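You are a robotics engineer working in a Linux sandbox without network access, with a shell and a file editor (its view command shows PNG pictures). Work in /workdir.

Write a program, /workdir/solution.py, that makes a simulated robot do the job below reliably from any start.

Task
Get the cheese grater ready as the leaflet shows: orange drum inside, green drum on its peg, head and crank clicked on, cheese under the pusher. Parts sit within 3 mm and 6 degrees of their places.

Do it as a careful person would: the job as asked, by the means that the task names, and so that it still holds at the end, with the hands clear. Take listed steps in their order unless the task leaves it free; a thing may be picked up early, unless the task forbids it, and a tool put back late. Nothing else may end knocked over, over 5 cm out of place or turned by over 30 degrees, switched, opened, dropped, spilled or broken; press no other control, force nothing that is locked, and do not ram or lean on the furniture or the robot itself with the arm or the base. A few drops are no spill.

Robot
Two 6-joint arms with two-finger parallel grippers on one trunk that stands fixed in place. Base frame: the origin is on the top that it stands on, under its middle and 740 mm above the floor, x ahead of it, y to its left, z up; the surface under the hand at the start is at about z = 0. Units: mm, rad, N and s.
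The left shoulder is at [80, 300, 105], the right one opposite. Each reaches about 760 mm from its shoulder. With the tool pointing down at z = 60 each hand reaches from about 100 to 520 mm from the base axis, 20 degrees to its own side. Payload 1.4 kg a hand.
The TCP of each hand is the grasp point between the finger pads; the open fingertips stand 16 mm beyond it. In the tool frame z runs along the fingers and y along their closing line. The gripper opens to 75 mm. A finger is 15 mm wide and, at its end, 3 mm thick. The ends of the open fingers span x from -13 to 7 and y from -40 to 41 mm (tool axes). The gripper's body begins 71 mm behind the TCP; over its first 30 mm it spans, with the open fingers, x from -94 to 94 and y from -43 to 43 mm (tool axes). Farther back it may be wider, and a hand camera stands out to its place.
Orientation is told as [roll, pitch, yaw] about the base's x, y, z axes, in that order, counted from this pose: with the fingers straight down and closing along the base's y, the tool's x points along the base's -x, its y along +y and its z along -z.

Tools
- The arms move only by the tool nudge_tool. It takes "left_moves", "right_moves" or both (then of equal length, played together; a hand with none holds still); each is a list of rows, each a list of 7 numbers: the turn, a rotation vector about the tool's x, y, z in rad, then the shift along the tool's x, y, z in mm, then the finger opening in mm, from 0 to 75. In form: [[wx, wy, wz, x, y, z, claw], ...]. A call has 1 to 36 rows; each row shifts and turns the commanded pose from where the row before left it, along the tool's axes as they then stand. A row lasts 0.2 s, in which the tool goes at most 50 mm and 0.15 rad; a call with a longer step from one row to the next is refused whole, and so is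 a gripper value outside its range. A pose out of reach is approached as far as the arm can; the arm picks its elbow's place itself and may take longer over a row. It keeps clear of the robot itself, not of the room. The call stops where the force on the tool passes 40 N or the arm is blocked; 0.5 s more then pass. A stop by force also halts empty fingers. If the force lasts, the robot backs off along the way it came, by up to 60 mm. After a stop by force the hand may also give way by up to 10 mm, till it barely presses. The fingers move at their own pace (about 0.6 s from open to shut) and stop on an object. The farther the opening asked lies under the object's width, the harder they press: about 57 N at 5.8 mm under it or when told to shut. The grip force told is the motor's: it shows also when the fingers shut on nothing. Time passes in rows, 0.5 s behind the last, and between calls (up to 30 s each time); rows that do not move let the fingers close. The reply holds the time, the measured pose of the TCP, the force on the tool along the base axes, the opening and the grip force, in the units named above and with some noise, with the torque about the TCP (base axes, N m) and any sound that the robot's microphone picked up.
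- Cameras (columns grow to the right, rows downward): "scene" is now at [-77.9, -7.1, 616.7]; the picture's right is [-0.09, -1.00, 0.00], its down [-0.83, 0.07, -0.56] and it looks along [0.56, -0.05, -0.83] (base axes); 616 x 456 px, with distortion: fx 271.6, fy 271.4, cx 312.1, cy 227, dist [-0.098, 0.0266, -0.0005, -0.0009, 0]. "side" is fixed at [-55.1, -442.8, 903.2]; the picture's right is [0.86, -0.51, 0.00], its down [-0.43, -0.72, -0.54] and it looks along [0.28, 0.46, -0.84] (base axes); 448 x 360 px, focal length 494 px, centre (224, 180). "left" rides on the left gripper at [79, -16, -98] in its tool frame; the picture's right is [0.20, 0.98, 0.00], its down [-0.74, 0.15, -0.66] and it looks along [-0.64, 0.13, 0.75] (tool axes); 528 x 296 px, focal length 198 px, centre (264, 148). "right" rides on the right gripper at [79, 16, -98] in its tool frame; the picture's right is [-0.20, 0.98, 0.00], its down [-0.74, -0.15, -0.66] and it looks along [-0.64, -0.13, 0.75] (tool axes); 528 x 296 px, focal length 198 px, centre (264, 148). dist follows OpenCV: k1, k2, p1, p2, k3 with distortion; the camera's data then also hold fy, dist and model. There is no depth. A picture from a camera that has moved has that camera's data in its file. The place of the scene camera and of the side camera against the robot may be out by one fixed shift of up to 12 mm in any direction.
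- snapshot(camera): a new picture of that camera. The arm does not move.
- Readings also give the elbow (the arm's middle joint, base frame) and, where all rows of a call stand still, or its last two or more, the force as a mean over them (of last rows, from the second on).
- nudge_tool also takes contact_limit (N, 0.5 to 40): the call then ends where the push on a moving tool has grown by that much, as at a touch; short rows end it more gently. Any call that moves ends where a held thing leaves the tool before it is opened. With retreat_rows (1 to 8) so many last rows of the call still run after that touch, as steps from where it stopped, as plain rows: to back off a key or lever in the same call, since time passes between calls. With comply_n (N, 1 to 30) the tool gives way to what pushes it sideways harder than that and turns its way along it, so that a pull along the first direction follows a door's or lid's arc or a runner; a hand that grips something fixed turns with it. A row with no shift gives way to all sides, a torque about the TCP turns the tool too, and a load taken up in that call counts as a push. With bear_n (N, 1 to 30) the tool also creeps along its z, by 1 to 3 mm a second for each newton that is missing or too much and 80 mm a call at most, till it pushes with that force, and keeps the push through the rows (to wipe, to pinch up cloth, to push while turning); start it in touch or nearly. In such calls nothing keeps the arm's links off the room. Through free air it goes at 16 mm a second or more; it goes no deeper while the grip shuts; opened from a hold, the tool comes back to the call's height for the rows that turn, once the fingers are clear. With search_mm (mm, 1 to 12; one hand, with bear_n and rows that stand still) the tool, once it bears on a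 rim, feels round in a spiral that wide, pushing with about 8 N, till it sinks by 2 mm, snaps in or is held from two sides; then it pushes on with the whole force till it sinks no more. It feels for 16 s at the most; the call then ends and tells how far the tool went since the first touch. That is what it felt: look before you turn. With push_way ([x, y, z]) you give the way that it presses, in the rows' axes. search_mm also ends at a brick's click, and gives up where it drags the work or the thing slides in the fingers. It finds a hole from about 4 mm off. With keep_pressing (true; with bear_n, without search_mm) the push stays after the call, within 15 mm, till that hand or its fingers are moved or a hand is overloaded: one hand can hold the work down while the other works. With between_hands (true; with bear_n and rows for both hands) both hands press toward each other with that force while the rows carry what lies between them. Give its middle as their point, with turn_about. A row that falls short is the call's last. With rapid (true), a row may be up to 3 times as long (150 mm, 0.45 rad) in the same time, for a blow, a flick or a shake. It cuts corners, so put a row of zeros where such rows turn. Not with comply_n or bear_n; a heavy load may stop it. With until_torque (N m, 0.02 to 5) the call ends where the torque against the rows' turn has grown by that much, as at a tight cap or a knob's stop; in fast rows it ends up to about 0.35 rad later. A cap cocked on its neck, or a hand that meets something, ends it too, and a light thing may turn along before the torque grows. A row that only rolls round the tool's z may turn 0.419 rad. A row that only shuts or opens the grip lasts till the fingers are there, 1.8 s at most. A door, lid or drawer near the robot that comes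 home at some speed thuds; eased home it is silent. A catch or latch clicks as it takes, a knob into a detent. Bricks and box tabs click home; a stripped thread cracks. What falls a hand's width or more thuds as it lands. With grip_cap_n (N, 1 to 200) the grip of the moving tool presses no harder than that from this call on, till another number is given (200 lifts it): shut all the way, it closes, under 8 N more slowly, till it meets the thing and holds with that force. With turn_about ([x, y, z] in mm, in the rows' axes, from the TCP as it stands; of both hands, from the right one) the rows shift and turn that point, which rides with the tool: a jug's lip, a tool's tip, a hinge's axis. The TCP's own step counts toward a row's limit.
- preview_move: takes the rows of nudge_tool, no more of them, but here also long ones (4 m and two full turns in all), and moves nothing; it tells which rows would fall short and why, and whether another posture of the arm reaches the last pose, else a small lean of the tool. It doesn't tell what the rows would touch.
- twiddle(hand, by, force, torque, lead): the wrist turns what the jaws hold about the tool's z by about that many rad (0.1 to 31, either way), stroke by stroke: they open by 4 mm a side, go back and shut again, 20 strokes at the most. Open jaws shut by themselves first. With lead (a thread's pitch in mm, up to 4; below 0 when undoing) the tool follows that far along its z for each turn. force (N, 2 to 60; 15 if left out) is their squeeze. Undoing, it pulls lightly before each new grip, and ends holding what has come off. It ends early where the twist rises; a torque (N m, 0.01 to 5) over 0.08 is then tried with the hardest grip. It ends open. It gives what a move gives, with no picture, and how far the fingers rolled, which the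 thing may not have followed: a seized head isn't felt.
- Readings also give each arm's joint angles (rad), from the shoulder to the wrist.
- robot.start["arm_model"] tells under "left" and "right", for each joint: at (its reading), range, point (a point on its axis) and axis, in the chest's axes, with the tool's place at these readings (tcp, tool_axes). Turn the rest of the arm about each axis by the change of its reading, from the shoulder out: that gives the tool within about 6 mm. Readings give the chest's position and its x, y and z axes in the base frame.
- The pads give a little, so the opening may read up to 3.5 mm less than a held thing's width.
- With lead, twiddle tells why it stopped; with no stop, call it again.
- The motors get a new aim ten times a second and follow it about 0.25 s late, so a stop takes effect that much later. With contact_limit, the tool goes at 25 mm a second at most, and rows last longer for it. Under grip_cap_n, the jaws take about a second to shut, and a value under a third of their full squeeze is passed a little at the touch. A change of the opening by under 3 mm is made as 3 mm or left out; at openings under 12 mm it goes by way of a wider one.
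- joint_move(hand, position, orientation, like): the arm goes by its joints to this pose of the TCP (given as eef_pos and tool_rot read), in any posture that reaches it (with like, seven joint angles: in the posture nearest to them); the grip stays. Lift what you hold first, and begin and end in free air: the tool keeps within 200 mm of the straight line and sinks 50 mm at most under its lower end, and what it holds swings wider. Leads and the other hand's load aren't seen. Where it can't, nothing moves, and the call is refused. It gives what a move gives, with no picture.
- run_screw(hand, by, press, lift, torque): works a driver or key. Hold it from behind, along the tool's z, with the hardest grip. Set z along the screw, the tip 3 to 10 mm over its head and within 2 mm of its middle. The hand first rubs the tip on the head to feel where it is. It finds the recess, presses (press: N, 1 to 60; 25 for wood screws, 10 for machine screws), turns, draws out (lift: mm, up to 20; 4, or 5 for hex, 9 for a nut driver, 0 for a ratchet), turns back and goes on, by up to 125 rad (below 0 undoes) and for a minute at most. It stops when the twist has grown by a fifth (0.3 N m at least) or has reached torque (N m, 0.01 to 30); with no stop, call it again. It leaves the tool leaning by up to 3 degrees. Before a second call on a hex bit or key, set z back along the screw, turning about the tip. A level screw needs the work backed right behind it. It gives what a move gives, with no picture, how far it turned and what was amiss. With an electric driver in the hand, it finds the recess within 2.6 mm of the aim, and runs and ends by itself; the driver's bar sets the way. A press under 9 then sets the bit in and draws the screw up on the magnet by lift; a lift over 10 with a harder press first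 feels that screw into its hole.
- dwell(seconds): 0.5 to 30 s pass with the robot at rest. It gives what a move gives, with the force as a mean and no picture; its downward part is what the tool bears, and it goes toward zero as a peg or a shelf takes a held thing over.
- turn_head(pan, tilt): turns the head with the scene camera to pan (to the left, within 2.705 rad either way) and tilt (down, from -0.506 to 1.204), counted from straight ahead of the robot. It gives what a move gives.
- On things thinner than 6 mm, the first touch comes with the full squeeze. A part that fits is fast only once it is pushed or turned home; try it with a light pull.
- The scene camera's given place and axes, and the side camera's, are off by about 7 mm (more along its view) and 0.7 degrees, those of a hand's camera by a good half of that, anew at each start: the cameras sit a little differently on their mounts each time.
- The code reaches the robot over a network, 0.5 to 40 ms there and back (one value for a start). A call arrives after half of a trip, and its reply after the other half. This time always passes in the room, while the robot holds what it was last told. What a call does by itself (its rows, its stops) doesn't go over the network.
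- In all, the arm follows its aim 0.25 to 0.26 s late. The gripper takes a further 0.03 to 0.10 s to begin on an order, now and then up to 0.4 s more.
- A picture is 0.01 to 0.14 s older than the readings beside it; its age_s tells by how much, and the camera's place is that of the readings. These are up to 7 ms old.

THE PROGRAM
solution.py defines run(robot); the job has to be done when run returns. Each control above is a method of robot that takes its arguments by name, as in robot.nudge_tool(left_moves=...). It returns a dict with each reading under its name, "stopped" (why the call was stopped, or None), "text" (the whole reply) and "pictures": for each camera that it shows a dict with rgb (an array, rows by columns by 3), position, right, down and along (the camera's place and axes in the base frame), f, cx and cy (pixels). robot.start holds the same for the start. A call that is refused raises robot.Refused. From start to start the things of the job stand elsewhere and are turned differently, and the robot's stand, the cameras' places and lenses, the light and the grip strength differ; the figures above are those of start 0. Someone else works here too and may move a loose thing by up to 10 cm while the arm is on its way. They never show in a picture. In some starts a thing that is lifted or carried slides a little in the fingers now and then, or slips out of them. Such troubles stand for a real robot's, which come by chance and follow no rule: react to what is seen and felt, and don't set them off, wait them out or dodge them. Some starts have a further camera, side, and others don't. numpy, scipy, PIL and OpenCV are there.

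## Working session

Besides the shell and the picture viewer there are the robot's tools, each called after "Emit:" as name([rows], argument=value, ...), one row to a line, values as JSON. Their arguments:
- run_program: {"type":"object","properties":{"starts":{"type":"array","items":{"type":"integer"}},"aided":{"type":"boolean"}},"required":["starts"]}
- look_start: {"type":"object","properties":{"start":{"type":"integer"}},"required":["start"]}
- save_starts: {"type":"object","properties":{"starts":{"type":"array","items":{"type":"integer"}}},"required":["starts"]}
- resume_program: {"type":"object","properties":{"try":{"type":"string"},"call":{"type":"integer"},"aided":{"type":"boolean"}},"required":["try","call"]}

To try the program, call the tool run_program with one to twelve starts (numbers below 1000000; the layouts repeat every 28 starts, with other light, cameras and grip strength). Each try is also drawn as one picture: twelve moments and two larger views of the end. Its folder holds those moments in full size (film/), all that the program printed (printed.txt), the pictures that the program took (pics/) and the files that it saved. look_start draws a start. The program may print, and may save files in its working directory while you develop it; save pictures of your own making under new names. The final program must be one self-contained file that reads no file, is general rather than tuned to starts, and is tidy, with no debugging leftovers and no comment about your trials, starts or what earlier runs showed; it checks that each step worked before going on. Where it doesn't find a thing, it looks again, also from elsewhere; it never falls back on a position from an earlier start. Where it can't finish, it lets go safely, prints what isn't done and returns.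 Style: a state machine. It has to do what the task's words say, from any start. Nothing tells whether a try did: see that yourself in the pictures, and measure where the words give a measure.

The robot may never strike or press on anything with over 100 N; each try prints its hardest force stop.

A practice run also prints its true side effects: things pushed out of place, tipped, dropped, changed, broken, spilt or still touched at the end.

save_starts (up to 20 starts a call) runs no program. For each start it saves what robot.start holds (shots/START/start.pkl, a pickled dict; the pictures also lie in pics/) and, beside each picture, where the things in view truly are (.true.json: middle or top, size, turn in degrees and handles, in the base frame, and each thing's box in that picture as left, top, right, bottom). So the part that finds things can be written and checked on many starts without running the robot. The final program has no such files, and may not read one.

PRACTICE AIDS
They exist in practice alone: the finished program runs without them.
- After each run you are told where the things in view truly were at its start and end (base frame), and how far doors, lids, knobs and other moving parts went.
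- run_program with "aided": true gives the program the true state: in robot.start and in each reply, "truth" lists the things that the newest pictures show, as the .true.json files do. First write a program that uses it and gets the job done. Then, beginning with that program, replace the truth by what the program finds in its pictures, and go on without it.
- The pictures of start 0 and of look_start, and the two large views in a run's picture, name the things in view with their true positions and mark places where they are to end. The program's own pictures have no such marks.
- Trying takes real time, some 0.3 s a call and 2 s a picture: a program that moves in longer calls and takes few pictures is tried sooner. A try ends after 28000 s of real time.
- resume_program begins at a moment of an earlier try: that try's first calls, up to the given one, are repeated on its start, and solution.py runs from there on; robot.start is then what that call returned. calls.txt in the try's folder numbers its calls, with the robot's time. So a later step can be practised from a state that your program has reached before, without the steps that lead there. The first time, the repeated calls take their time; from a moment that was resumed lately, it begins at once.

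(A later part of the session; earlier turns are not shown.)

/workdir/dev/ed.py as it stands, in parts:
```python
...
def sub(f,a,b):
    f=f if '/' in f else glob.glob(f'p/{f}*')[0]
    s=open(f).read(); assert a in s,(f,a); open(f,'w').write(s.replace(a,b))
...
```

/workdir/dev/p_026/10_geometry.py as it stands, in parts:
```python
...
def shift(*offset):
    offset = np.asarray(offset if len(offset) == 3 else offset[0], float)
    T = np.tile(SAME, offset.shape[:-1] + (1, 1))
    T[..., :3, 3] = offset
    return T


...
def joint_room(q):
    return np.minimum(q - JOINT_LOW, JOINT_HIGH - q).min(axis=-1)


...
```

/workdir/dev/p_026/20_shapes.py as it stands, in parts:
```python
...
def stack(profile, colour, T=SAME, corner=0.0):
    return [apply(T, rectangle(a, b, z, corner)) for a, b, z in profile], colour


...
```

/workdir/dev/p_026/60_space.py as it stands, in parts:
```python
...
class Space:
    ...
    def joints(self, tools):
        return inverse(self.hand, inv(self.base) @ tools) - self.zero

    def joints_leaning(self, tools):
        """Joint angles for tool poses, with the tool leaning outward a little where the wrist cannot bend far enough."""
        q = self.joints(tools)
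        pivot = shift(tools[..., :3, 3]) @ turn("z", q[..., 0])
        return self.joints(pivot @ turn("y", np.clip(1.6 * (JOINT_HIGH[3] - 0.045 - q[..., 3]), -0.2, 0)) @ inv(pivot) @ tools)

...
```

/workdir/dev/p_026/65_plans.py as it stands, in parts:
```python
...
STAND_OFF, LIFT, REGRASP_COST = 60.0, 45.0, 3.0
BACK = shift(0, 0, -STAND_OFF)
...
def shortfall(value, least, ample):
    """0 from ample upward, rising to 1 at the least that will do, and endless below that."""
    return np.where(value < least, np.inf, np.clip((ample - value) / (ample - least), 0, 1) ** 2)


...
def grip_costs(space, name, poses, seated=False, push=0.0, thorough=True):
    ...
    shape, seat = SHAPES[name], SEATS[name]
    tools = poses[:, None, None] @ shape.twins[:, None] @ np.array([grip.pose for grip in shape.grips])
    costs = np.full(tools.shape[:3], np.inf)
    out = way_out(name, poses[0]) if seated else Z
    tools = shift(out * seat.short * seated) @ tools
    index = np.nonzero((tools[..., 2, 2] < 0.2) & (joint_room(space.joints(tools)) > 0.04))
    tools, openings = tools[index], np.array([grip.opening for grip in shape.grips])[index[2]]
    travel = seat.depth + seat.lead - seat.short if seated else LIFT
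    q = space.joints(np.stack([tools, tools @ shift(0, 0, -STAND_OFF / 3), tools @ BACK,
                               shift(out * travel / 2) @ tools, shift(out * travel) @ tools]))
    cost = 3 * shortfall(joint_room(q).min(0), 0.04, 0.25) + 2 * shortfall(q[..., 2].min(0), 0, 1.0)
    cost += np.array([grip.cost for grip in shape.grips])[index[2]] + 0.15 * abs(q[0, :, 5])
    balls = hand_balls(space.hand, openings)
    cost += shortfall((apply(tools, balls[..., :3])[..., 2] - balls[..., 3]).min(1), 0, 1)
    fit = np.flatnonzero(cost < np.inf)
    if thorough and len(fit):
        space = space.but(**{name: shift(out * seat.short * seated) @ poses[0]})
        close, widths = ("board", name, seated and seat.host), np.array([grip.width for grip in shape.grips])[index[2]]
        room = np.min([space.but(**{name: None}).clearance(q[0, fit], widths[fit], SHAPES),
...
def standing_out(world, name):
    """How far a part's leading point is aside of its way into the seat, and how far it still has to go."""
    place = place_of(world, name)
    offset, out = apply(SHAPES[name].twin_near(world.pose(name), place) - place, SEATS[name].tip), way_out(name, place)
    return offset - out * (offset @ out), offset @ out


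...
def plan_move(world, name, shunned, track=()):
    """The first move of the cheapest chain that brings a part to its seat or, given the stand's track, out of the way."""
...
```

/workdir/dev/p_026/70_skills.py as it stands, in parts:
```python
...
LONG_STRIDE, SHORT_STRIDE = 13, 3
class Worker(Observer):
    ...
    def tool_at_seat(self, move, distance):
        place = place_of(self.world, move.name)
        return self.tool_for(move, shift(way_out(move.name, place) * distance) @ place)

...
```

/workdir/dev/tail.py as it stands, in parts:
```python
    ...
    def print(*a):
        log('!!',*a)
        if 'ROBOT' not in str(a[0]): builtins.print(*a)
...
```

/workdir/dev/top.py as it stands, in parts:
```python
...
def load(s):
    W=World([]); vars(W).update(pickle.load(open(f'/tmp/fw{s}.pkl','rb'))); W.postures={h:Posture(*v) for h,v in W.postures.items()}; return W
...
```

```bash
cd /workdir && cat p/70_skills.py p/80_job.py p/90_run.py
```

```text
# ---------------------------------------------------------------- looking and moving


class Observer(Body):
    """The robot with its picture of the world."""

    def __init__(self, robot):
        super().__init__(robot)
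        self.world, self.doubted, self.locked = World(self.fixed_cameras), set(), set()
        self.world.follow(self.postures())

    def send(self, rows, **options):
        try:
            super().send(rows, **options)
        finally:
            self.world.follow(self.postures())
            held = {name for name in self.world.local if self.world.parent[name] in HANDS}
            if "snap" in self.heard or "click" in self.heard:
                self.locked |= held
            elif "pop" in self.heard:
                self.locked -= held

    def misses(self, name, score, least):
        """Whether too few of a part's edges were found. One that sits in another part may be hidden by it."""
        return score.share < least and (score.count > 40 or self.world.parent[name] not in SHAPES)

    def look(self, cameras, watched=()):
        """Brings the world up to date. The watched parts have to be seen where they are thought to be."""
        for again in (False, True):
            pictures = self.pictures(self.gains if again else cameras)
            self.world.follow(self.postures())
            for name in watched:
                if again and self.world.parent[name] in HANDS:
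                    locate_in_hand(self.world, pictures, name)
            scores = self.world.update(pictures, watched)
            self.doubted -= {name for name, score in scores.items() if score.share > FAIR_FIT}
            self.doubted |= {name for name in scores.keys() & SEATS if scores[name].count > 40 and scores[name].share < 0.2}
            lost = [name for name in watched if self.misses(name, scores[name], POOR_FIT)]
            if not lost:
                return
        self.doubted.update(lost)
        raise Trouble(f"the {lost[0]} is not where it was")

    def trim(self, hand):
        """After a move through free air: allows for what the joints fell short by."""
        arm = self.arms[hand]
        arm.trim = np.clip(arm.trim + 0.6 * (arm.goal - arm.q), -0.06, 0.06)

    def travel(self, hand, q, floor=0.0):
        arm, space = self.arms[hand], Space(self.world, hand)
        space.floor = max(space.floor, floor)
        corners = [arm.q, *space.route(arm.q, q, max(arm.width, arm.claw))]
        arm.trim = np.zeros(6)
        self.play({hand: np.vstack([paced(hand, leg, 0.8 if len(space.load) else 1) for leg in zip(corners, corners[1:])])})
        self.trim(hand)

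    def joints(self, hand, tools):
        q = Space(self.world, hand).joints_leaning(tools)
        if joint_room(q).min() < -0.03:
            raise Trouble(f"a pose is out of the {hand} arm's reach")
        return np.clip(q, JOINT_LOW + 0.015, JOINT_HIGH - 0.015)

    def glide(self, hand, tool, speed=0.35, touch=False):
        """Takes the tool to a pose in a straight line."""
        arm, now = self.arms[hand], self.world.pose(hand)
        step = to_step(inv(now) @ tool)
        corners = self.joints(hand, np.array([now @ from_step(step * share) for share in np.linspace(0, 1, 6)]))
        self.play({hand: paced(hand, corners, speed)})
        if not touch:
            self.trim(hand)

    def draw(self, hand, offset, speed):
        """Shifts the tool by an offset, or by as much of it as is free and within reach."""
        space, tools = Space(self.world, hand), shift(np.outer(np.linspace(0, 1, 13), offset)) @ self.world.pose(hand)
        q = space.joints_leaning(tools)
        room = space.clearance(q, self.arms[hand].width)
        free = (joint_room(q) > -0.02) & (room > min(0, room[0]) - 3)
        self.glide(hand, tools[np.cumprod(free[1:]).sum()], speed)

    def park(self, hand):
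        if abs(self.arms[hand].q - PARKED * MIRROR[hand]).max() > 0.1:
            self.travel(hand, PARKED * MIRROR[hand])

    def overview(self, variant):
        """Pictures of the whole table from all cameras; each variant looks from other places."""
        pictures, rng = [], np.random.default_rng(variant)
        for hand in HANDS:
            self.park(hand)
        for hand in HANDS:
            for k, q in enumerate(OVERVIEWS * MIRROR[hand]):
                q = np.clip(q + rng.normal(size=6) * 40 * min(variant, 1) / JOINT_LEVERS, JOINT_LOW + 0.1, JOINT_HIGH - 0.1)
                if Space(self.world, hand).clearance(q[None], OPEN)[0] > 14:
                    self.arms[hand].claw = 14 if 0 < k < len(OVERVIEWS) - 1 else OPEN
                    with suppress(NoWay):
                        self.travel(hand, q, TALLEST_PART)
                        pictures += self.pictures([hand])
            self.park(hand)
        return pictures + self.pictures(self.fixed_cameras)

    def refresh(self, pictures):
        """Checks all things against an overview and searches it for those that have moved or are missing."""
        world = self.world
        scores = world.update(pictures, list(world.local.keys() - SCENERY))
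        for name in SHAPES:
            if name in world.local.keys() - self.locked - {"leaflet"}:
                if self.misses(name, scores[name], POOR_FIT if world.parent[name] else FAIR_FIT):
                    world.forget(name)
        for name in SHAPES:
            if name not in world.local and not world.parent.get(name) and locate(world, pictures, name):
                world.accept(world.fit(pictures, world.family(name), first=0.3)[0])
                if name in SEATS and in_seat(world, name):
                    world.attach(name, SEATS[name].host)
        self.doubted = set()


# ---------------------------------------------------------------- handling the parts

LONG_STRIDE, SHORT_STRIDE = 13, 3


class Worker(Observer):
    def tool_for(self, move, T):
        """The tool's pose that puts the held part at T, with the hand turned about as planned."""
        held = inv(self.world.pose(move.hand)) @ self.world.pose(move.name)
        return SHAPES[move.name].twin_near(T, move.target @ move.grip.pose @ held) @ inv(held)

    def grip(self, move):
        """Brings the open fingers round a part by eye and shuts them."""
        name, hand, arm, shape = move.name, move.hand, self.arms[move.hand], SHAPES[move.name]

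        def aim():
            if np.any(np.array(shape.mismatch(self.world.pose(name), move.source)) > (15, 0.2)):
                raise Trouble(f"the {name} has moved")
            return shape.twin_near(self.world.pose(name), move.source) @ move.grip.pose

        arm.claw = move.grip.opening
        self.travel(hand, self.joints(hand, aim() @ BACK))
        for back, leeway in ((BACK, (6, 3, 10)), (SAME, (2, 1.2, 2))):
            for attempt in range(4):
                if attempt or back is BACK:
                    self.look([hand], [name])
                if (abs(inv(aim() @ back) @ self.world.pose(hand))[:3, 3] < leeway).all():
                    break
                self.glide(hand, aim() @ back)
        if (abs(inv(aim()) @ self.world.pose(hand))[:3, 3] > (6, 4, 6)).any():
            raise Trouble(f"the fingers do not get round the {name}")
        self.set_claw(hand, 0, shape.squeeze)
        self.world.loosen(name, spread(1.5 * DEG, 1))
        if abs(arm.width - move.grip.width) > min(5, 0.7 * move.grip.width):
            raise Trouble(f"the fingers missed the {name}")
        self.world.attach(name, hand)

    def carries(self, move):
        return self.world.carrier(move.name) == move.hand and self.arms[move.hand].width > 0.4 * move.grip.width

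    def lift(self, move):
        """Takes up the gripped part's weight and raises it, or draws it out of its seat."""
        name, hand, arm = move.name, move.hand, self.arms[move.hand]
        up = Z * max(0, LIFT + move.source[2, 3] - SHAPES[name].twin_near(self.world.pose(name), move.source)[2, 3])
        if name in SEATS and in_seat(self.world, name, 15):
            up = way_out(name, place_of(self.world, name)) * (SEATS[name].depth + SEATS[name].lead - standing_out(self.world, name)[1])
        arm.force, arm.force_at = Z * SHAPES[name].weight, apply(self.world.local[name], SHAPES[name].mesh.centre)
        self.draw(hand, up, 0.25)
        self.world.loosen(name, spread(DEG, 0.5) * max(1, SHAPES[name].weight / 2))

    def put_down(self, move):
        """Lowers the held part, which hangs over its target, till it stands there."""
        for height, speed in ((10, 0.35), (-2.5, 0.12)):
            with suppress(Trouble):
                self.look([move.hand], [move.name])
            self.glide(move.hand, self.tool_for(move, shift(0, 0, height) @ move.target), speed, touch=height < 0)

    def sink(self, hand):
        """Lowers the hand till its load meets what lies below."""
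        space, drops = Space(self.world, hand), np.arange(0, 400, 2)
        touching = space.gaps(apply(shift(np.outer(drops, -Z)) @ self.world.pose(hand), space.load[:, :3]), 0).min(1) < 0
        self.draw(hand, -Z * drops[touching.argmax()], 0.15)

    def relax(self, hands):
        """Takes the push off the hands and lets them rest where they are."""
        for hand in hands:
            self.arms[hand].force = Z * sum(SHAPES[name].weight for name in self.world.local if self.world.carrier(name) == hand)
        self.play({hand: [self.arms[hand].q] for hand in hands})

    def let_go(self, move):
        self.world.attach(move.name, SEATS[move.name].host if move.seated and in_seat(self.world, move.name) else None)
        self.relax([move.hand])
        for opening in (min(move.grip.width + 4, move.grip.opening), move.grip.opening):
            self.set_claw(move.hand, opening)
        self.world.loosen(move.name, spread(2 * DEG, 1.5))
        self.draw(move.hand, -STAND_OFF * self.world.pose(move.hand)[:3, 2], 0.4)

    def carry_stand(self, move, track):
        """Carries the stand low along a track, holding it level, and sets it down at its end."""
        self.glide(move.hand, self.tool_for(move, shift(0, 0, STAND_LIFT) @ track[0]), 0.25)
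        self.look([move.hand], ["stand"])
        tools = [self.tool_for(move, shift(0, 0, STAND_LIFT) @ T) for T in track]
        self.play({move.hand: paced(move.hand, self.joints(move.hand, np.array([self.world.pose(move.hand), *tools])), 0.7)})
        self.trim(move.hand)
        self.put_down(move)

    def tool_at_seat(self, move, distance):
        place = place_of(self.world, move.name)
        return self.tool_for(move, shift(way_out(move.name, place) * distance) @ place)

    def approach_seat(self, move, watch):
        """Brings the held part before its seat, and the other hand's camera beside it; returns the cameras to go by."""
        seat, hand, other = SEATS[move.name], move.hand, OTHER[move.hand]
        self.travel(hand, self.joints(hand, self.tool_at_seat(move, seat.depth + seat.lead)))
        self.world.shake(move.name, CREEP, 1)
        if watch:
            place, end = place_of(self.world, move.name), self.tool_at_seat(move, seat.short)
            out = way_out(move.name, place)
            mouth = apply(place, seat.tip) + out * (seat.depth + 15)
            own = unit(mouth - (end @ CAMERA[hand])[:3, 3])
            busy = Space(self.world, hand).joints(np.array([end, end @ BACK]))
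            view = plan_view(self.world, other, mouth, [out, own - out * (own @ out)], busy)
            if view is not None:
                self.arms[other].claw = OPEN
                with suppress(NoWay):
                    self.travel(other, view)

    def line_up(self, move):
        """Brings the held part just before the mouth of its seat, by eye."""
        seat = SEATS[move.name]
        for gap in (12, 9, 7, 6, 6):
            self.glide(move.hand, self.tool_at_seat(move, seat.depth + gap), 0.2)
            self.look(HANDS, [move.name, seat.host])
            aside, out = standing_out(self.world, move.name)
            if norm(aside) < seat.slack and out < seat.depth + 11:
                break

    def push(self, move, force, brace):
        """Sets the force with which the held part is pushed toward its seat, and with which a bracing hand pushes back."""
        T, shape, tip = self.world.pose(move.name), SHAPES[move.name], SEATS[move.name].tip
        out = way_out(move.name, place_of(self.world, move.name))
        point = apply(T, tip) + out * (out @ T[:3, :3] @ (shape.mesh.centre - tip))
        forces = {move.hand: Z * shape.weight - out * force, **({brace.hand: out * (force + 1)} if brace else {})}
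        for hand, value in forces.items():
            self.arms[hand].force, self.arms[hand].force_at = value, apply(inv(self.world.pose(hand)), point)

    def wiggle(self, move, tool, radius):
        """Circles the held part across its way in, and twists it a little, about a pose of the tool."""
        tip, out = apply(self.world.pose(move.name), SEATS[move.name].tip), way_out(move.name, place_of(self.world, move.name))
        t = np.linspace(0, 1, 34)
        steps = np.c_[np.outer(np.sin(17 * t) * 0.7 * DEG, out), apply(aligning(Z, out) @ turn("z", 24 * t), X)]
        steps *= np.interp(t, (0, 0.85, 1), (0, radius, 0))[:, None]
        self.play({move.hand: self.joints(move.hand, np.array([about(tip, from_step(step)) @ tool for step in steps]))})

    def feed(self, move, brace=None):
        """Slides the lined-up part in step by step. Where it sticks, it is wiggled and pushed harder.

        Tells whether it has got home or, if it is to slide home by its own weight, well into its seat.
        """
        name, seat = move.name, SEATS[move.name]
        (aside, out), stride, force, stalls = standing_out(self.world, name), LONG_STRIDE, 0, 0
        while stalls < 3:
            entered = out < seat.depth - 4
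            goal = max(out - stride, min(out - 1, -2) if seat.push else seat.short)
            tool = shift(aside * (entered and seat.push > 0)) @ self.tool_at_seat(move, goal)
            self.push(move, force, brace)
            with suppress(Stopped):
                self.glide(move.hand, tool, 0.12, touch=True)
                if stride == SHORT_STRIDE and name not in self.locked:
                    self.wiggle(move, tool, 1.5 if entered else 3 + stalls)
            if not self.carries(move):
                raise Trouble(f"the {name} has slipped out of the fingers")
            self.world.shake(name, CREEP, force / 10)
            self.look(HANDS, [name, seat.host])
            before, (aside, out) = out, standing_out(self.world, name)
            if name in self.locked if name in CLICK_ON else out < seat.short + 1.2 and (seat.push or norm(aside) < 1.2):
                return True
            if norm(aside) > 4.2 * seat.slack:
                return False
            stride = LONG_STRIDE if out < goal + 2 and not force else SHORT_STRIDE
            if stride == LONG_STRIDE and not seat.push:
                self.trim(move.hand)
            if out > before - 1.2:
                most = seat.push if entered else min(seat.push, 4)
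                force, stalls = min(most, 1.4 * force + 2.5), stalls + (force >= most)
        given_way = standing_out(self.world, brace.name)[1] if brace else 0
        return out + given_way < (seat.near - 0.5 if seat.push else seat.depth - 7)

    def insert(self, move, brace):
        self.look(HANDS, [move.name, SEATS[move.name].host])
        for _ in range(5):
            if brace and standing_out(self.world, brace.name)[1] > 1.5:
                self.feed(brace)
                self.relax([brace.hand])
            self.line_up(move)
            home = self.feed(move, brace)
            self.relax([each.hand for each in (move, brace) if each])
            if home:
                return
        raise Trouble(f"the {move.name} does not go home")


# ---------------------------------------------------------------- the job

MOST_TROUBLES, MOST_MOVES = 14, 45


class Job:
    """The state machine: each state does its work and returns the next state."""

    def __init__(self, robot):
        self.worker = Worker(robot)
        self.move = self.brace = self.track = None
        self.placed, self.shunned = set(), {name: [] for name in SHAPES}
        self.troubles = self.moves = self.searches = 0

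    @property
    def world(self):
        return self.worker.world

    def run(self):
        state = self.rise
        while state:
            try:
                state = state()
            except Trouble as trouble:
                self.troubles += 1
                print(f"{state.__name__}: {trouble}")
                state = self.recover if self.troubles < MOST_TROUBLES + 3 else self.report

    def is_done(self, name):
        """Whether a part sits in its place. One that has been put there is taken up again only if it is clearly off."""
        if name in self.worker.locked:
            return True
        if not in_seat(self.world, name) or name in CLICK_ON.keys() - self.placed:
            return False
        aside, out = standing_out(self.world, name)
        angle = SHAPES[name].mismatch(self.world.pose(name), place_of(self.world, name))[1]
        return out < SEATS[name].near and (name == "cheese" or norm(aside) < 4 and angle < 6 * DEG)

    def rise(self):
        """Lifts both hands straight up from between the things, leaning them outward to reach the height."""
        paths = {}
        for hand, arm in self.worker.arms.items():
            T = forward(hand, arm.q)
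            axis = unit(cross(T[:3, 3] - BASE[hand][:3, 3], Z))
            tools = [shift(0, 0, z) @ about(T[:3, 3], from_step([*(axis * z / 400), 0, 0, 0])) @ T for z in range(0, 121, 30)]
            paths[hand] = paced(hand, inverse(hand, np.array(tools)))
        self.worker.play(paths)
        return self.survey

    def survey(self):
        pictures = self.worker.overview(self.searches)
        if "stand" in self.world.local:
            self.worker.refresh(pictures)
        else:
            self.worker.world = find_everything(self.worker.fixed_cameras, pictures)
        missing = SHAPES.keys() - self.world.local.keys()
        self.searches = self.searches + 1 if missing else 0
        if missing:
            raise Trouble("not found: " + ", ".join(sorted(missing)))
        return self.choose

    def choose(self):
        """Decides on the next pick and place."""
        todo = [name for name in SEATS if not self.is_done(name)]
        self.move, self.moves = None, self.moves + 1
        if not todo or self.moves > MOST_MOVES:
            return self.finish
        if self.worker.doubted:
            return self.survey
        plan = StandPlan(None, [self.world.pose("stand")], [])
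        if "head" in todo and site_cost(self.world, self.world.pose("stand")) > 3:
            plan = plan_stand(self.world)
        self.move, self.track = plan.move, plan.track
        in_the_way = plan.blockers or list(hemmed_in(self.world, todo, plan.track[-1]))
        if in_the_way:
            self.move = plan_or_make_room(self.world, in_the_way[0], self.shunned, plan.track)
        elif not plan.move:
            self.move = plan_or_make_room(self.world, todo[0], self.shunned)
        return self.take

    def take(self):
        self.worker.park(OTHER[self.move.hand])
        self.worker.grip(self.move)
        self.worker.lift(self.move)
        self.worker.look([self.move.hand], [self.move.name])
        return self.fit if self.move.seated else self.set_aside

    def set_aside(self):
        worker, move = self.worker, self.move
        if move.name == "stand":
            worker.carry_stand(move, self.track)
        else:
            worker.travel(move.hand, worker.joints(move.hand, worker.tool_for(move, shift(0, 0, LIFT) @ move.target)))
            worker.put_down(move)
        return self.release

    def fit(self):
        worker, move = self.worker, self.move
        if CLICK_ON.get(move.name):
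            self.brace = plan_brace(self.world, CLICK_ON[move.name], OTHER[move.hand])
            worker.grip(self.brace)
        worker.approach_seat(move, watch=not self.brace)
        worker.insert(move, self.brace)
        self.placed.add(move.name)
        return self.release

    def release(self):
        worker, move = self.worker, self.move
        worker.let_go(move)
        self.move = None
        if self.brace:
            worker.feed(self.brace)
            worker.let_go(self.brace)
            self.brace = None
        if move.seated:
            self.world.local[move.name] = shift(-SEATS[move.name].out * SEATS[move.name].short) @ self.world.local[move.name]
        worker.look(HANDS, [move.name])
        return self.choose

    def recover(self):
        """Frees the hands after trouble. A part that is still held goes back to its old place, or else straight down."""
        worker, move, brace = self.worker, self.move, self.brace
        worker.relax(HANDS)
        if brace:
            self.brace = None
            worker.let_go(brace)
        if move:
            self.shunned[move.name].append((move.hand, move.grip))
            if worker.carries(move) and not (move.seated and self.is_done(move.name)):
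                if move.name in SEATS and move.target is not move.source and move.source[2, 3] < 90:
                    self.move = move._replace(target=move.source, seated=False)
                    worker.lift(move)
                    return self.set_aside
                with suppress(Trouble):
                    worker.sink(move.hand)
            self.move = None
            worker.let_go(move)
        return self.survey if self.troubles < MOST_TROUBLES else self.finish

    def finish(self):
        for hand in HANDS:
            self.worker.park(hand)
        return self.report

    def report(self):
        todo = [name for name in SEATS if not self.is_done(name)]
        print("Not done: " + ", ".join(todo) if todo else "The grater is ready.")


def run(robot):
    Job(robot).run()
```

```bash
cd /workdir/dev && cat ed.py why.py st.py fake2.py reach.py; cat cmp.out
```

```text
import glob,os
os.chdir('/workdir')
def sub(f,a,b):
    f=f if '/' in f else glob.glob(f'p/{f}*')[0]
    s=open(f).read(); assert a in s,(f,a); open(f,'w').write(s.replace(a,b))
def between(f,a,b,new):
    f=f if '/' in f else glob.glob(f'p/{f}*')[0]
    s=open(f).read(); i=s.index(a); j=s.index(b,i+1) if b else len(s); open(f,'w').write(s[:i]+new+s[j:])
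from top import *
def why(w,name,seated=False,n=8):
    sh=SHAPES[name]; T=place_of(w,name) if seated else w.pose(name); rows=[]
    for h in HANDS:
        sp=Space(w,h,PARKED*MIRROR[OTHER[h]]); c,_=grip_costs(sp,name,T[None],seated=seated)
        for k,g in enumerate(sh.grips):
            for tw in sh.twins:
                t=T@tw@g.pose
                if t[2,2]>.2: continue
                q=sp.joints(np.array([t,t@BACK,shift(0,0,LIFT)@t])); jr=joint_room(q)
                cl=sp.clearance(q,g.opening,('board',name))
                rows.append((min(jr.min()*100,cl.min()),h,k,t[:3,2],jr,cl,c[0,k]))
    for r in sorted(rows,key=lambda r:-r[0])[:n]: print(*r[1:])
if __name__=='__main__': why(load(sys.argv[1]),sys.argv[2])
from top import *
for s in sys.argv[1:]:
    w=load(s); sh=SHAPES['stand']; print(s,w.pose('stand')[:2,3],heading(w.pose('stand'))/DEG,'post',(w.pose('stand')@POST)[:2,3],len(list(stand_tracks(w))))
    best=[]
    for c,track in list(stand_tracks(w))[::7]:
        for h in HANDS:
            sp=lone_space(w,h).but(**dict.fromkeys(['stand',*SEATS]))
            for k,g in enumerate(sh.grips):
                ends=np.array([w.pose('stand'),track[-1]])@g.pose
                q=np.vstack([sp.joints(ends),sp.joints(shift(0,0,STAND_LIFT)@track@g.pose),sp.joints_leaning(ends@BACK)])
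                best.append((joint_room(q).min(),joint_room(q).argmin(),h,k,q[:2,5],sp.clearance(q,OPEN).min()))
    for b in sorted(best,key=lambda b:-b[0])[:4]: print(b)
"""planner test on shuffled layouts with a mover: fake2.py from to"""
import fake
from fake import *
base=fake.world_of
def settle(w,n,T):
    """put on table or board, leaning if on the edge; None if it collides"""
    sh=SHAPES[n]; B=w.pose('board'); c=apply(T,sh.mesh.centre); T=shift(*c[:2],0)@sh.laid(shift(-T[:3,3])@T)
    P=np.vstack([sh.mesh.vertices,sh.mesh.surface_samples(300)[0]])
    e=lambda p:Prism.beyond(*(abs(apply(inv(B),np.atleast_2d(p)))-SHAPES['board'].mesh.half).T[:2])
    Q=apply(T,P)
    if e(c)[0]<-4: T=shift(0,0,12)@T
    elif (e(Q[Q[:,2]<12])<0).any():
        if n not in('cheese','crank','pusher'): return
        g=unit([e(c+X)[0]-e(c)[0],e(c+Y)[0]-e(c)[0],0])
        for a in range(0,30):
            T2=about(c,from_step([*(cross(Z,g)*a*DEG),0,0,0]))@T; Q=apply(T2,P); T2=shift(0,0,-Q[:,2].min())@T2; Q=apply(T2,P)
            if not (e(Q[Q[:,2]<11.5])<0).any(): break
        else: return
        T=T2
    Q=apply(T,P)
    for o in w.local:
        if o not in(n,'board') and SHAPES[o].distance(w.pose(o),Q).min()<10: return
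    if (Q[:,:2]>w.walls-15).any() or Q[:,0].min()<50 or ARM_FOOT.distance(BASE['left'],np.c_[Q[:,0],abs(Q[:,1]),Q[:,2]]).min()<-4 or norm(Q[:,:2]).min()<70 or Q[:,1].min()<-590: return
    return T
def world_of(seed,fixed):
    rng=np.random.default_rng(seed); w=base(seed%28,fixed)
    for n in SEATS: w.local.pop(n)
    D=shift(*rng.uniform(-1,1,2)*(15,40),0)
    for n in w.local: w.local[n]=D@w.local[n]
    w.walls+=D[:2,3]; w.local['stand']=about(w.local['stand'][:3,3],turn('z',rng.uniform(0,7)))@w.local['stand']
    for n in sorted(SEATS,key=lambda n:-SHAPES[n].mesh.radius):
        T=None
        while T is None:
            o=base(int(rng.integers(28)),fixed); T=w.pose('board')@inv(SHAPES['board'].twin_near(o.pose('board'),w.pose('board')))@o.pose(n)
            sh=SHAPES[n]; r=max([*sh.rests,*( [sh.rests[k]@t for k in range(len(sh.rests)) for t in sh.twins])],key=lambda r:r[2,:3]@T[2,:3])
            c=apply(T,sh.mesh.centre)
            T=settle(w,n,shift(*(c[:2]+rng.uniform(-40,40,2)),0)@turn('z',rng.uniform(0,7))@r)
        w.put(n,T,spread(0,0))
    return w
def one2(seed):
    fake.world_of=lambda s,f: world_of(seed,f); rng=np.random.default_rng(seed+1); victim=[list(SEATS)[rng.integers(7)]]
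    def choose(j):
        nx=ch(j)
        if j.move and j.move.name in victim:
            n=victim.pop(); w=j.world
            for _ in range(50):
                T=settle(w,n,shift(apply(turn('z',rng.uniform(0,7)),X*rng.uniform(45,100)))@w.pose(n))
                if T is not None and abs(T[2,3]-w.pose(n)[2,3])<1: w.put(n,T,spread(0,0)); print('*',end=''); return ch(j)
        return nx
    Job.choose=choose; t=fake.one(seed%28); os.rename(f'/tmp/fw{seed%28}.pkl',f'/tmp/fw{seed}.pkl')
    return f'{seed}: '+t
ch=Job.choose
if __name__=='__main__':
    a=[int(a) for a in sys.argv[1:]]
    for t in Pool(int(os.environ.get('J',2))).imap(one2,range(*a) if len(a)==2 else a): print(t,end='',flush=True)
"""reach.py parts N: where can a part not be gripped, with the grater built up to its step"""
from top import *
rng=np.random.default_rng(1); ims=[]
for name in [n for n in SEATS if n[:3] in sys.argv[1]]:
    w=load(1); order=list(SEATS)
    for n in order[order.index(name):]: w.local.pop(n); w.parent[n]=None
    im=top(w,name); sh=SHAPES[name]; bad=tot=0
    while tot<int(sys.argv[2]):
        x,y=rng.uniform((110,-560),(500,480)); B=w.pose('board'); on=(abs(apply(inv(B),(x,y,0)))[:2]<(360,140)).all()
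        k=rng.integers(len(sh.rests)) if rng.random()<.5 else 0
        T=shift(x,y,12*on)@turn('z',rng.uniform(0,7))@sh.rests[k]
        w.local.pop(name,None); sp=Space(w,'left').but(board=None)
        if abs(apply(inv(w.pose('stand')),(x,y,0)))[:2].max()<85: T=shift(0,0,18.5)@T; lim=-2
        else: lim=0
        P=apply(T,sh.points)
        if sp.gaps(P+(0,0,2),0).min()<lim or ARM_FOOT.distance(BASE['left'],P*np.c_[np.ones(48),np.sign(P[:,1]),np.ones(48)]).min()<-8: continue
        w.put(name,T,spread(.01,1)); tot+=1
        if os.environ.get('FULL'):
            try: c=plan_move(w,name,[]).cost
            except NoWay: c=np.inf
        else: c=min(grip_costs(Space(w,h,PARKED*MIRROR[OTHER[h]]),name,T[None])[0].min() for h in HANDS)
        bad+=c==np.inf; p=(int((560-y)/2),int((640-x)/2))
        if c==np.inf: cv2.putText(im,str(k),(p[0]-4,p[1]+4),0,.45,(255,0,255),2)
        else: cv2.circle(im,p,1,(0,90,0),-1)
    ims.append(im); print(name,bad/tot,flush=True)
mont(ims,2,sys.argv[3] if len(sys.argv)>3 else 'v.png')
```

```bash
cd /workdir/dev && cat > e1.py <<'EOF'
from ed import *
sub('70','''            tool = shift(aside * (entered and seat.push > 0)) @ self.tool_at_seat(move, goal)
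''','''            tool = self.tool_at_seat(move, goal)
''')
sub('70','''        (aside, out), stride, force, stalls = standing_out(self.world, name), LONG_STRIDE, 0, 0
''','''        out, stride, force, stalls = standing_out(self.world, name)[1], LONG_STRIDE, 0, 0
''')
sub('70','''"""Brings the held part before its seat, and the other hand's camera beside it; returns the cameras to go by."""''','''"""Brings the held part before its seat and, if it is to watch, the other hand's camera beside it."""''')
sub('80','''"""Whether a part sits in its place. One that has been put there is taken up again only if it is clearly off."""''','''"""Whether a part has clicked on or is seen to sit in its place."""''')
sub('65','''    q = space.joints(np.stack([tools, tools @ shift(0, 0, -STAND_OFF / 3), tools @ BACK,
                               shift(out * travel / 2) @ tools, shift(out * travel) @ tools]))
    cost = 3 * shortfall(joint_room(q).min(0), 0.04, 0.25)''','''    raised = np.stack([shift(out * travel / 2) @ tools, shift(out * travel) @ tools])
    q = np.vstack([space.joints(tools[None]), space.joints_leaning(np.stack([tools @ shift(0, 0, -STAND_OFF / 3), tools @ BACK])),
                   space.joints(raised) if seated else space.joints_leaning(raised)])
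    cost = 3.5 * shortfall(joint_room(q).min(0), 0.025, 0.25)''')
EOF
python3 e1.py; cat cmp.out; cat build.sh; head -20 rlib.py; cat top.py | head -30; cat fake.py
```

```text
#!/bin/bash
# build.sh [final]
cd /workdir; cat p/*.py > solution.py
[ "$1" = final ] || cat dev/rec.py dev/tail.py >> solution.py
python3 -m py_compile solution.py && wc -l solution.py
"""replay of dev runs"""
from vlib import *
class Run:
    def __init__(s,run,start):
        s.dir=f'/workdir/runs/{int(run):03d}_start{start}'
        s.log,s.snaps=pickle.load(open(s.dir+'/log.pkl','rb'))
        s.G={c:balancing_gains(cv2.imdecode(d['rgb'],1)) for c,d in s.log[0][2]['pictures'].items()}
    def pic(s,c,i,po):
        d=s.log[i][2]['pictures'][c]; p=Picture(c,{**d,'rgb':cv2.imdecode(d['rgb'],1)},s.G[c],{h:Posture(*v) for h,v in po.items()}); p.index=i; return p
    def at(s,i,tag='after'):
        t,k,w,P=[x for x in s.snaps if x[1]>=i and x[0].startswith(tag)][0]
        W=World([]); vars(W).update(pickle.loads(w)); W.postures={h:Posture(*v) for h,v in W.postures.items()}; s.watched=[n for n in t[7:].split(',') if n]
        return W,[s.pic(*p) for p in P]
    def truth(s,i):
        tr={}
        for _,_,r in s.log[:i+1]:
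            for t in r.get('truth') or []:
                if t['name'] in TN: tr[TN[t['name']]]=t
        return tr
if __name__=='__main__':
"""top view of a world"""
from fake import *
def load(s):
    W=World([]); vars(W).update(pickle.load(open(f'/tmp/fw{s}.pkl','rb'))); W.postures={h:Posture(*v) for h,v in W.postures.items()}; return W
def top(w,text='',marks=()):
    k=.5; im=np.full((330,600,3),235,np.uint8); P=lambda p:np.int32(np.c_[(560-p[...,1].ravel())*k,(640-p[...,0].ravel())*k])
    col={'stand':(200,60,60),'green drum':(0,160,0),'orange drum':(255,140,0),'head':(130,0,0),'cheese':(230,200,0),'cup':(150,150,160),'crank':(200,0,200),'pusher':(90,90,255),'board':(220,200,160),'leaflet':(190,190,190)}
    for n in sorted(w.local,key=lambda n:(n!='board',n!='stand')):
        m=SHAPES[n].mesh
        for t in apply(w.pose(n),m.vertices)[m.faces]: cv2.fillConvexPoly(im,P(t),col[n])
    for h in HANDS: cv2.fillConvexPoly(im,P(apply(BASE[h],rectangle(72,200,0))),(0,0,0))
    for m in marks: cv2.circle(im,tuple(P(np.array(m[:3]))[0]),int(m[3]*k) if len(m)>3 else 2,(0,0,0),1)
    cv2.line(im,tuple(P(np.array([0,w.walls[1]]))[0]),tuple(P(np.array([700,w.walls[1]]))[0]),(0,0,0),2)
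    cv2.putText(im,text,(5,15),0,.5,(0,0,0)); return im
if __name__=='__main__': mont([top(load(s),s) for s in sys.argv[1:]],2,'/workdir/dev/v.png')
"""offline test of planning: perfect robot, no vision"""
import plib
from vlib import *
from multiprocessing import Pool
import io,contextlib,traceback
LY=pickle.load(open('/workdir/dev/lying.pkl','rb'))
def truth(s):
    tr={}
    for f in glob.glob(f'/workdir/shots/{s}/**/*.true.json',recursive=True):
        d=json.load(open(f)); d=d['things'] if isinstance(d,dict) else d
        for t in d:
            if t['name'] in TN: tr[TN[t['name']]]=t
    return tr
def world_of(s,fixed):
    tr=truth(s); w=World(fixed); rng=np.random.default_rng(s)
    for n,t in tr.items():
        T=tpose(n,t)
        if t['tilt']>45 and n!='cheese':
            sh=SHAPES[n]; k=1 if n!='head' else {8:2,19:1,26:1,20:3}[s]
            T=shift(*t['centre'][:2],0)@turn('z',t['yaw']*DEG if n!='orange drum' else rng.uniform(0,7))@sh.rests[k]
        if (s,n) in LY:
            T=np.eye(4); T[:3,:3]=LY[s,n]; T=shift(*t['centre'][:2],0)@SHAPES[n].laid(T)
            if t['centre'][2]-apply(T,SHAPES[n].mesh.centre)[2]>6: T[2,3]+=12
        w.put(n,T,spread(0,0))
    if 'leaflet' not in tr: w.put('leaflet',shift(600,tr['board']['centre'][1],0)@turn('z',-90*DEG),spread(0,0))
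    w.walls=np.array(tr['board']['centre'][:2])+[400,600.]
    for h in HANDS: w.errors[w.slots[h,'zero']]=rng.normal(size=6)*ARM_ERRORS['zero']
    w.accepted=w.errors.copy(); return w
class R:
    def __init__(s,k): s.start=pickle.load(open(f'/workdir/shots/{k}/start.pkl','rb'))
def one(s):
    N=[0,0]
    def send(self,rows,**o):
        self.heard=''; N[0]+=1; N[1]+=max(map(len,rows.values()))
        for h in rows:
            a=self.arms[h]; a.q=a.goal; a.width=a.claw or (j.brace if j.brace and j.brace.hand==h else j.move).grip.width
            if norm(a.force_now)>13.5: self.heard='snap'
    plib.MOST_TROUBLES=0; plib.MOST_MOVES=20
    Body.send=send; Observer.look=lambda *a:None; Body.pictures=lambda *a:[]
    def fe(fixed,p): w=world_of(s,fixed); w.follow(j.worker.postures()); return w
    plib.find_everything=fe
    out=io.StringIO(); t0=time.time(); j=Job(R(s)); tk=j.take
    def take():
        m=j.move; print(f"{m.name[:3]}{'' if m.seated else '~'}{m.hand[0].upper()}{m.cost:.0f}",end=' '); return tk()
    j.take=take
    with contextlib.redirect_stdout(out):
        try: j.run()
        except Exception: print(traceback.format_exc()[-900:])
    pickle.dump({**vars(j.world),'postures':{h:tuple(p) for h,p in j.world.postures.items()}},open(f'/tmp/fw{s}.pkl','wb'))
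    return f'{s} {time.time()-t0:.0f}s {N} '+out.getvalue()
if __name__=='__main__':
    for t in Pool(2).imap(one,[int(a) for a in sys.argv[1:]] or range(28)): print(t,end='',flush=True)
```

```bash
cd /workdir/dev && cat plib.py | head -20; export OMP_NUM_THREADS=1; python3 - <<'EOF'
from top import *
w=load('A')
m=plan_move(w,'head',[]); print(m.hand,m.cost,m.seated,m.target[:3,3])
EOF
python3 top.py 136 157 178 207 110 131; python3 st.py 136 157; cat cmp.out
```

```text
import pickle,glob,sys,time,json,os
for _f in sorted(glob.glob('/workdir/p/[0-8]*.py')): exec(compile(open(_f).read(),_f,'exec'))
from mont import mont,lab
np.set_printoptions(precision=2,suppress=True,linewidth=170)
right 14.212892033674272 False [214.03 159.8   40.86]
136 [ 224.82 -227.38] -131.28296308187132 post [ 171.84 -234.23] 150
(np.float64(0.036231994142790436), np.int64(21), 'right', 2, array([0.06, 0.26]), np.float64(-5.193073272705078))
(np.float64(0.036231994142790436), np.int64(21), 'right', 2, array([0.06, 0.17]), np.float64(-5.193073272705078))
(np.float64(0.036231994142790436), np.int64(21), 'right', 2, array([0.06, 0.11]), np.float64(-5.193073272705078))
(np.float64(0.036231994142790436), np.int64(21), 'right', 2, array([0.06, 0.15]), np.float64(-5.193073272705078))
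157 [307.89   3.96] 67.99957589100188 post [355.64  27.91] 171
(np.float64(0.032762992782449984), np.int64(2), 'right', 17, array([ 1.86, -0.7 ]), np.float64(33.560523986816406))
(np.float64(0.032762992782449984), np.int64(2), 'right', 17, array([ 1.86, -0.83]), np.float64(33.560523986816406))
(np.float64(0.032762992782449984), np.int64(2), 'right', 17, array([ 1.86, -0.67]), np.float64(33.560523986816406))
(np.float64(0.032762992782449984), np.int64(2), 'right', 17, array([ 1.86, -0.74]), np.float64(33.560523986816406))
```

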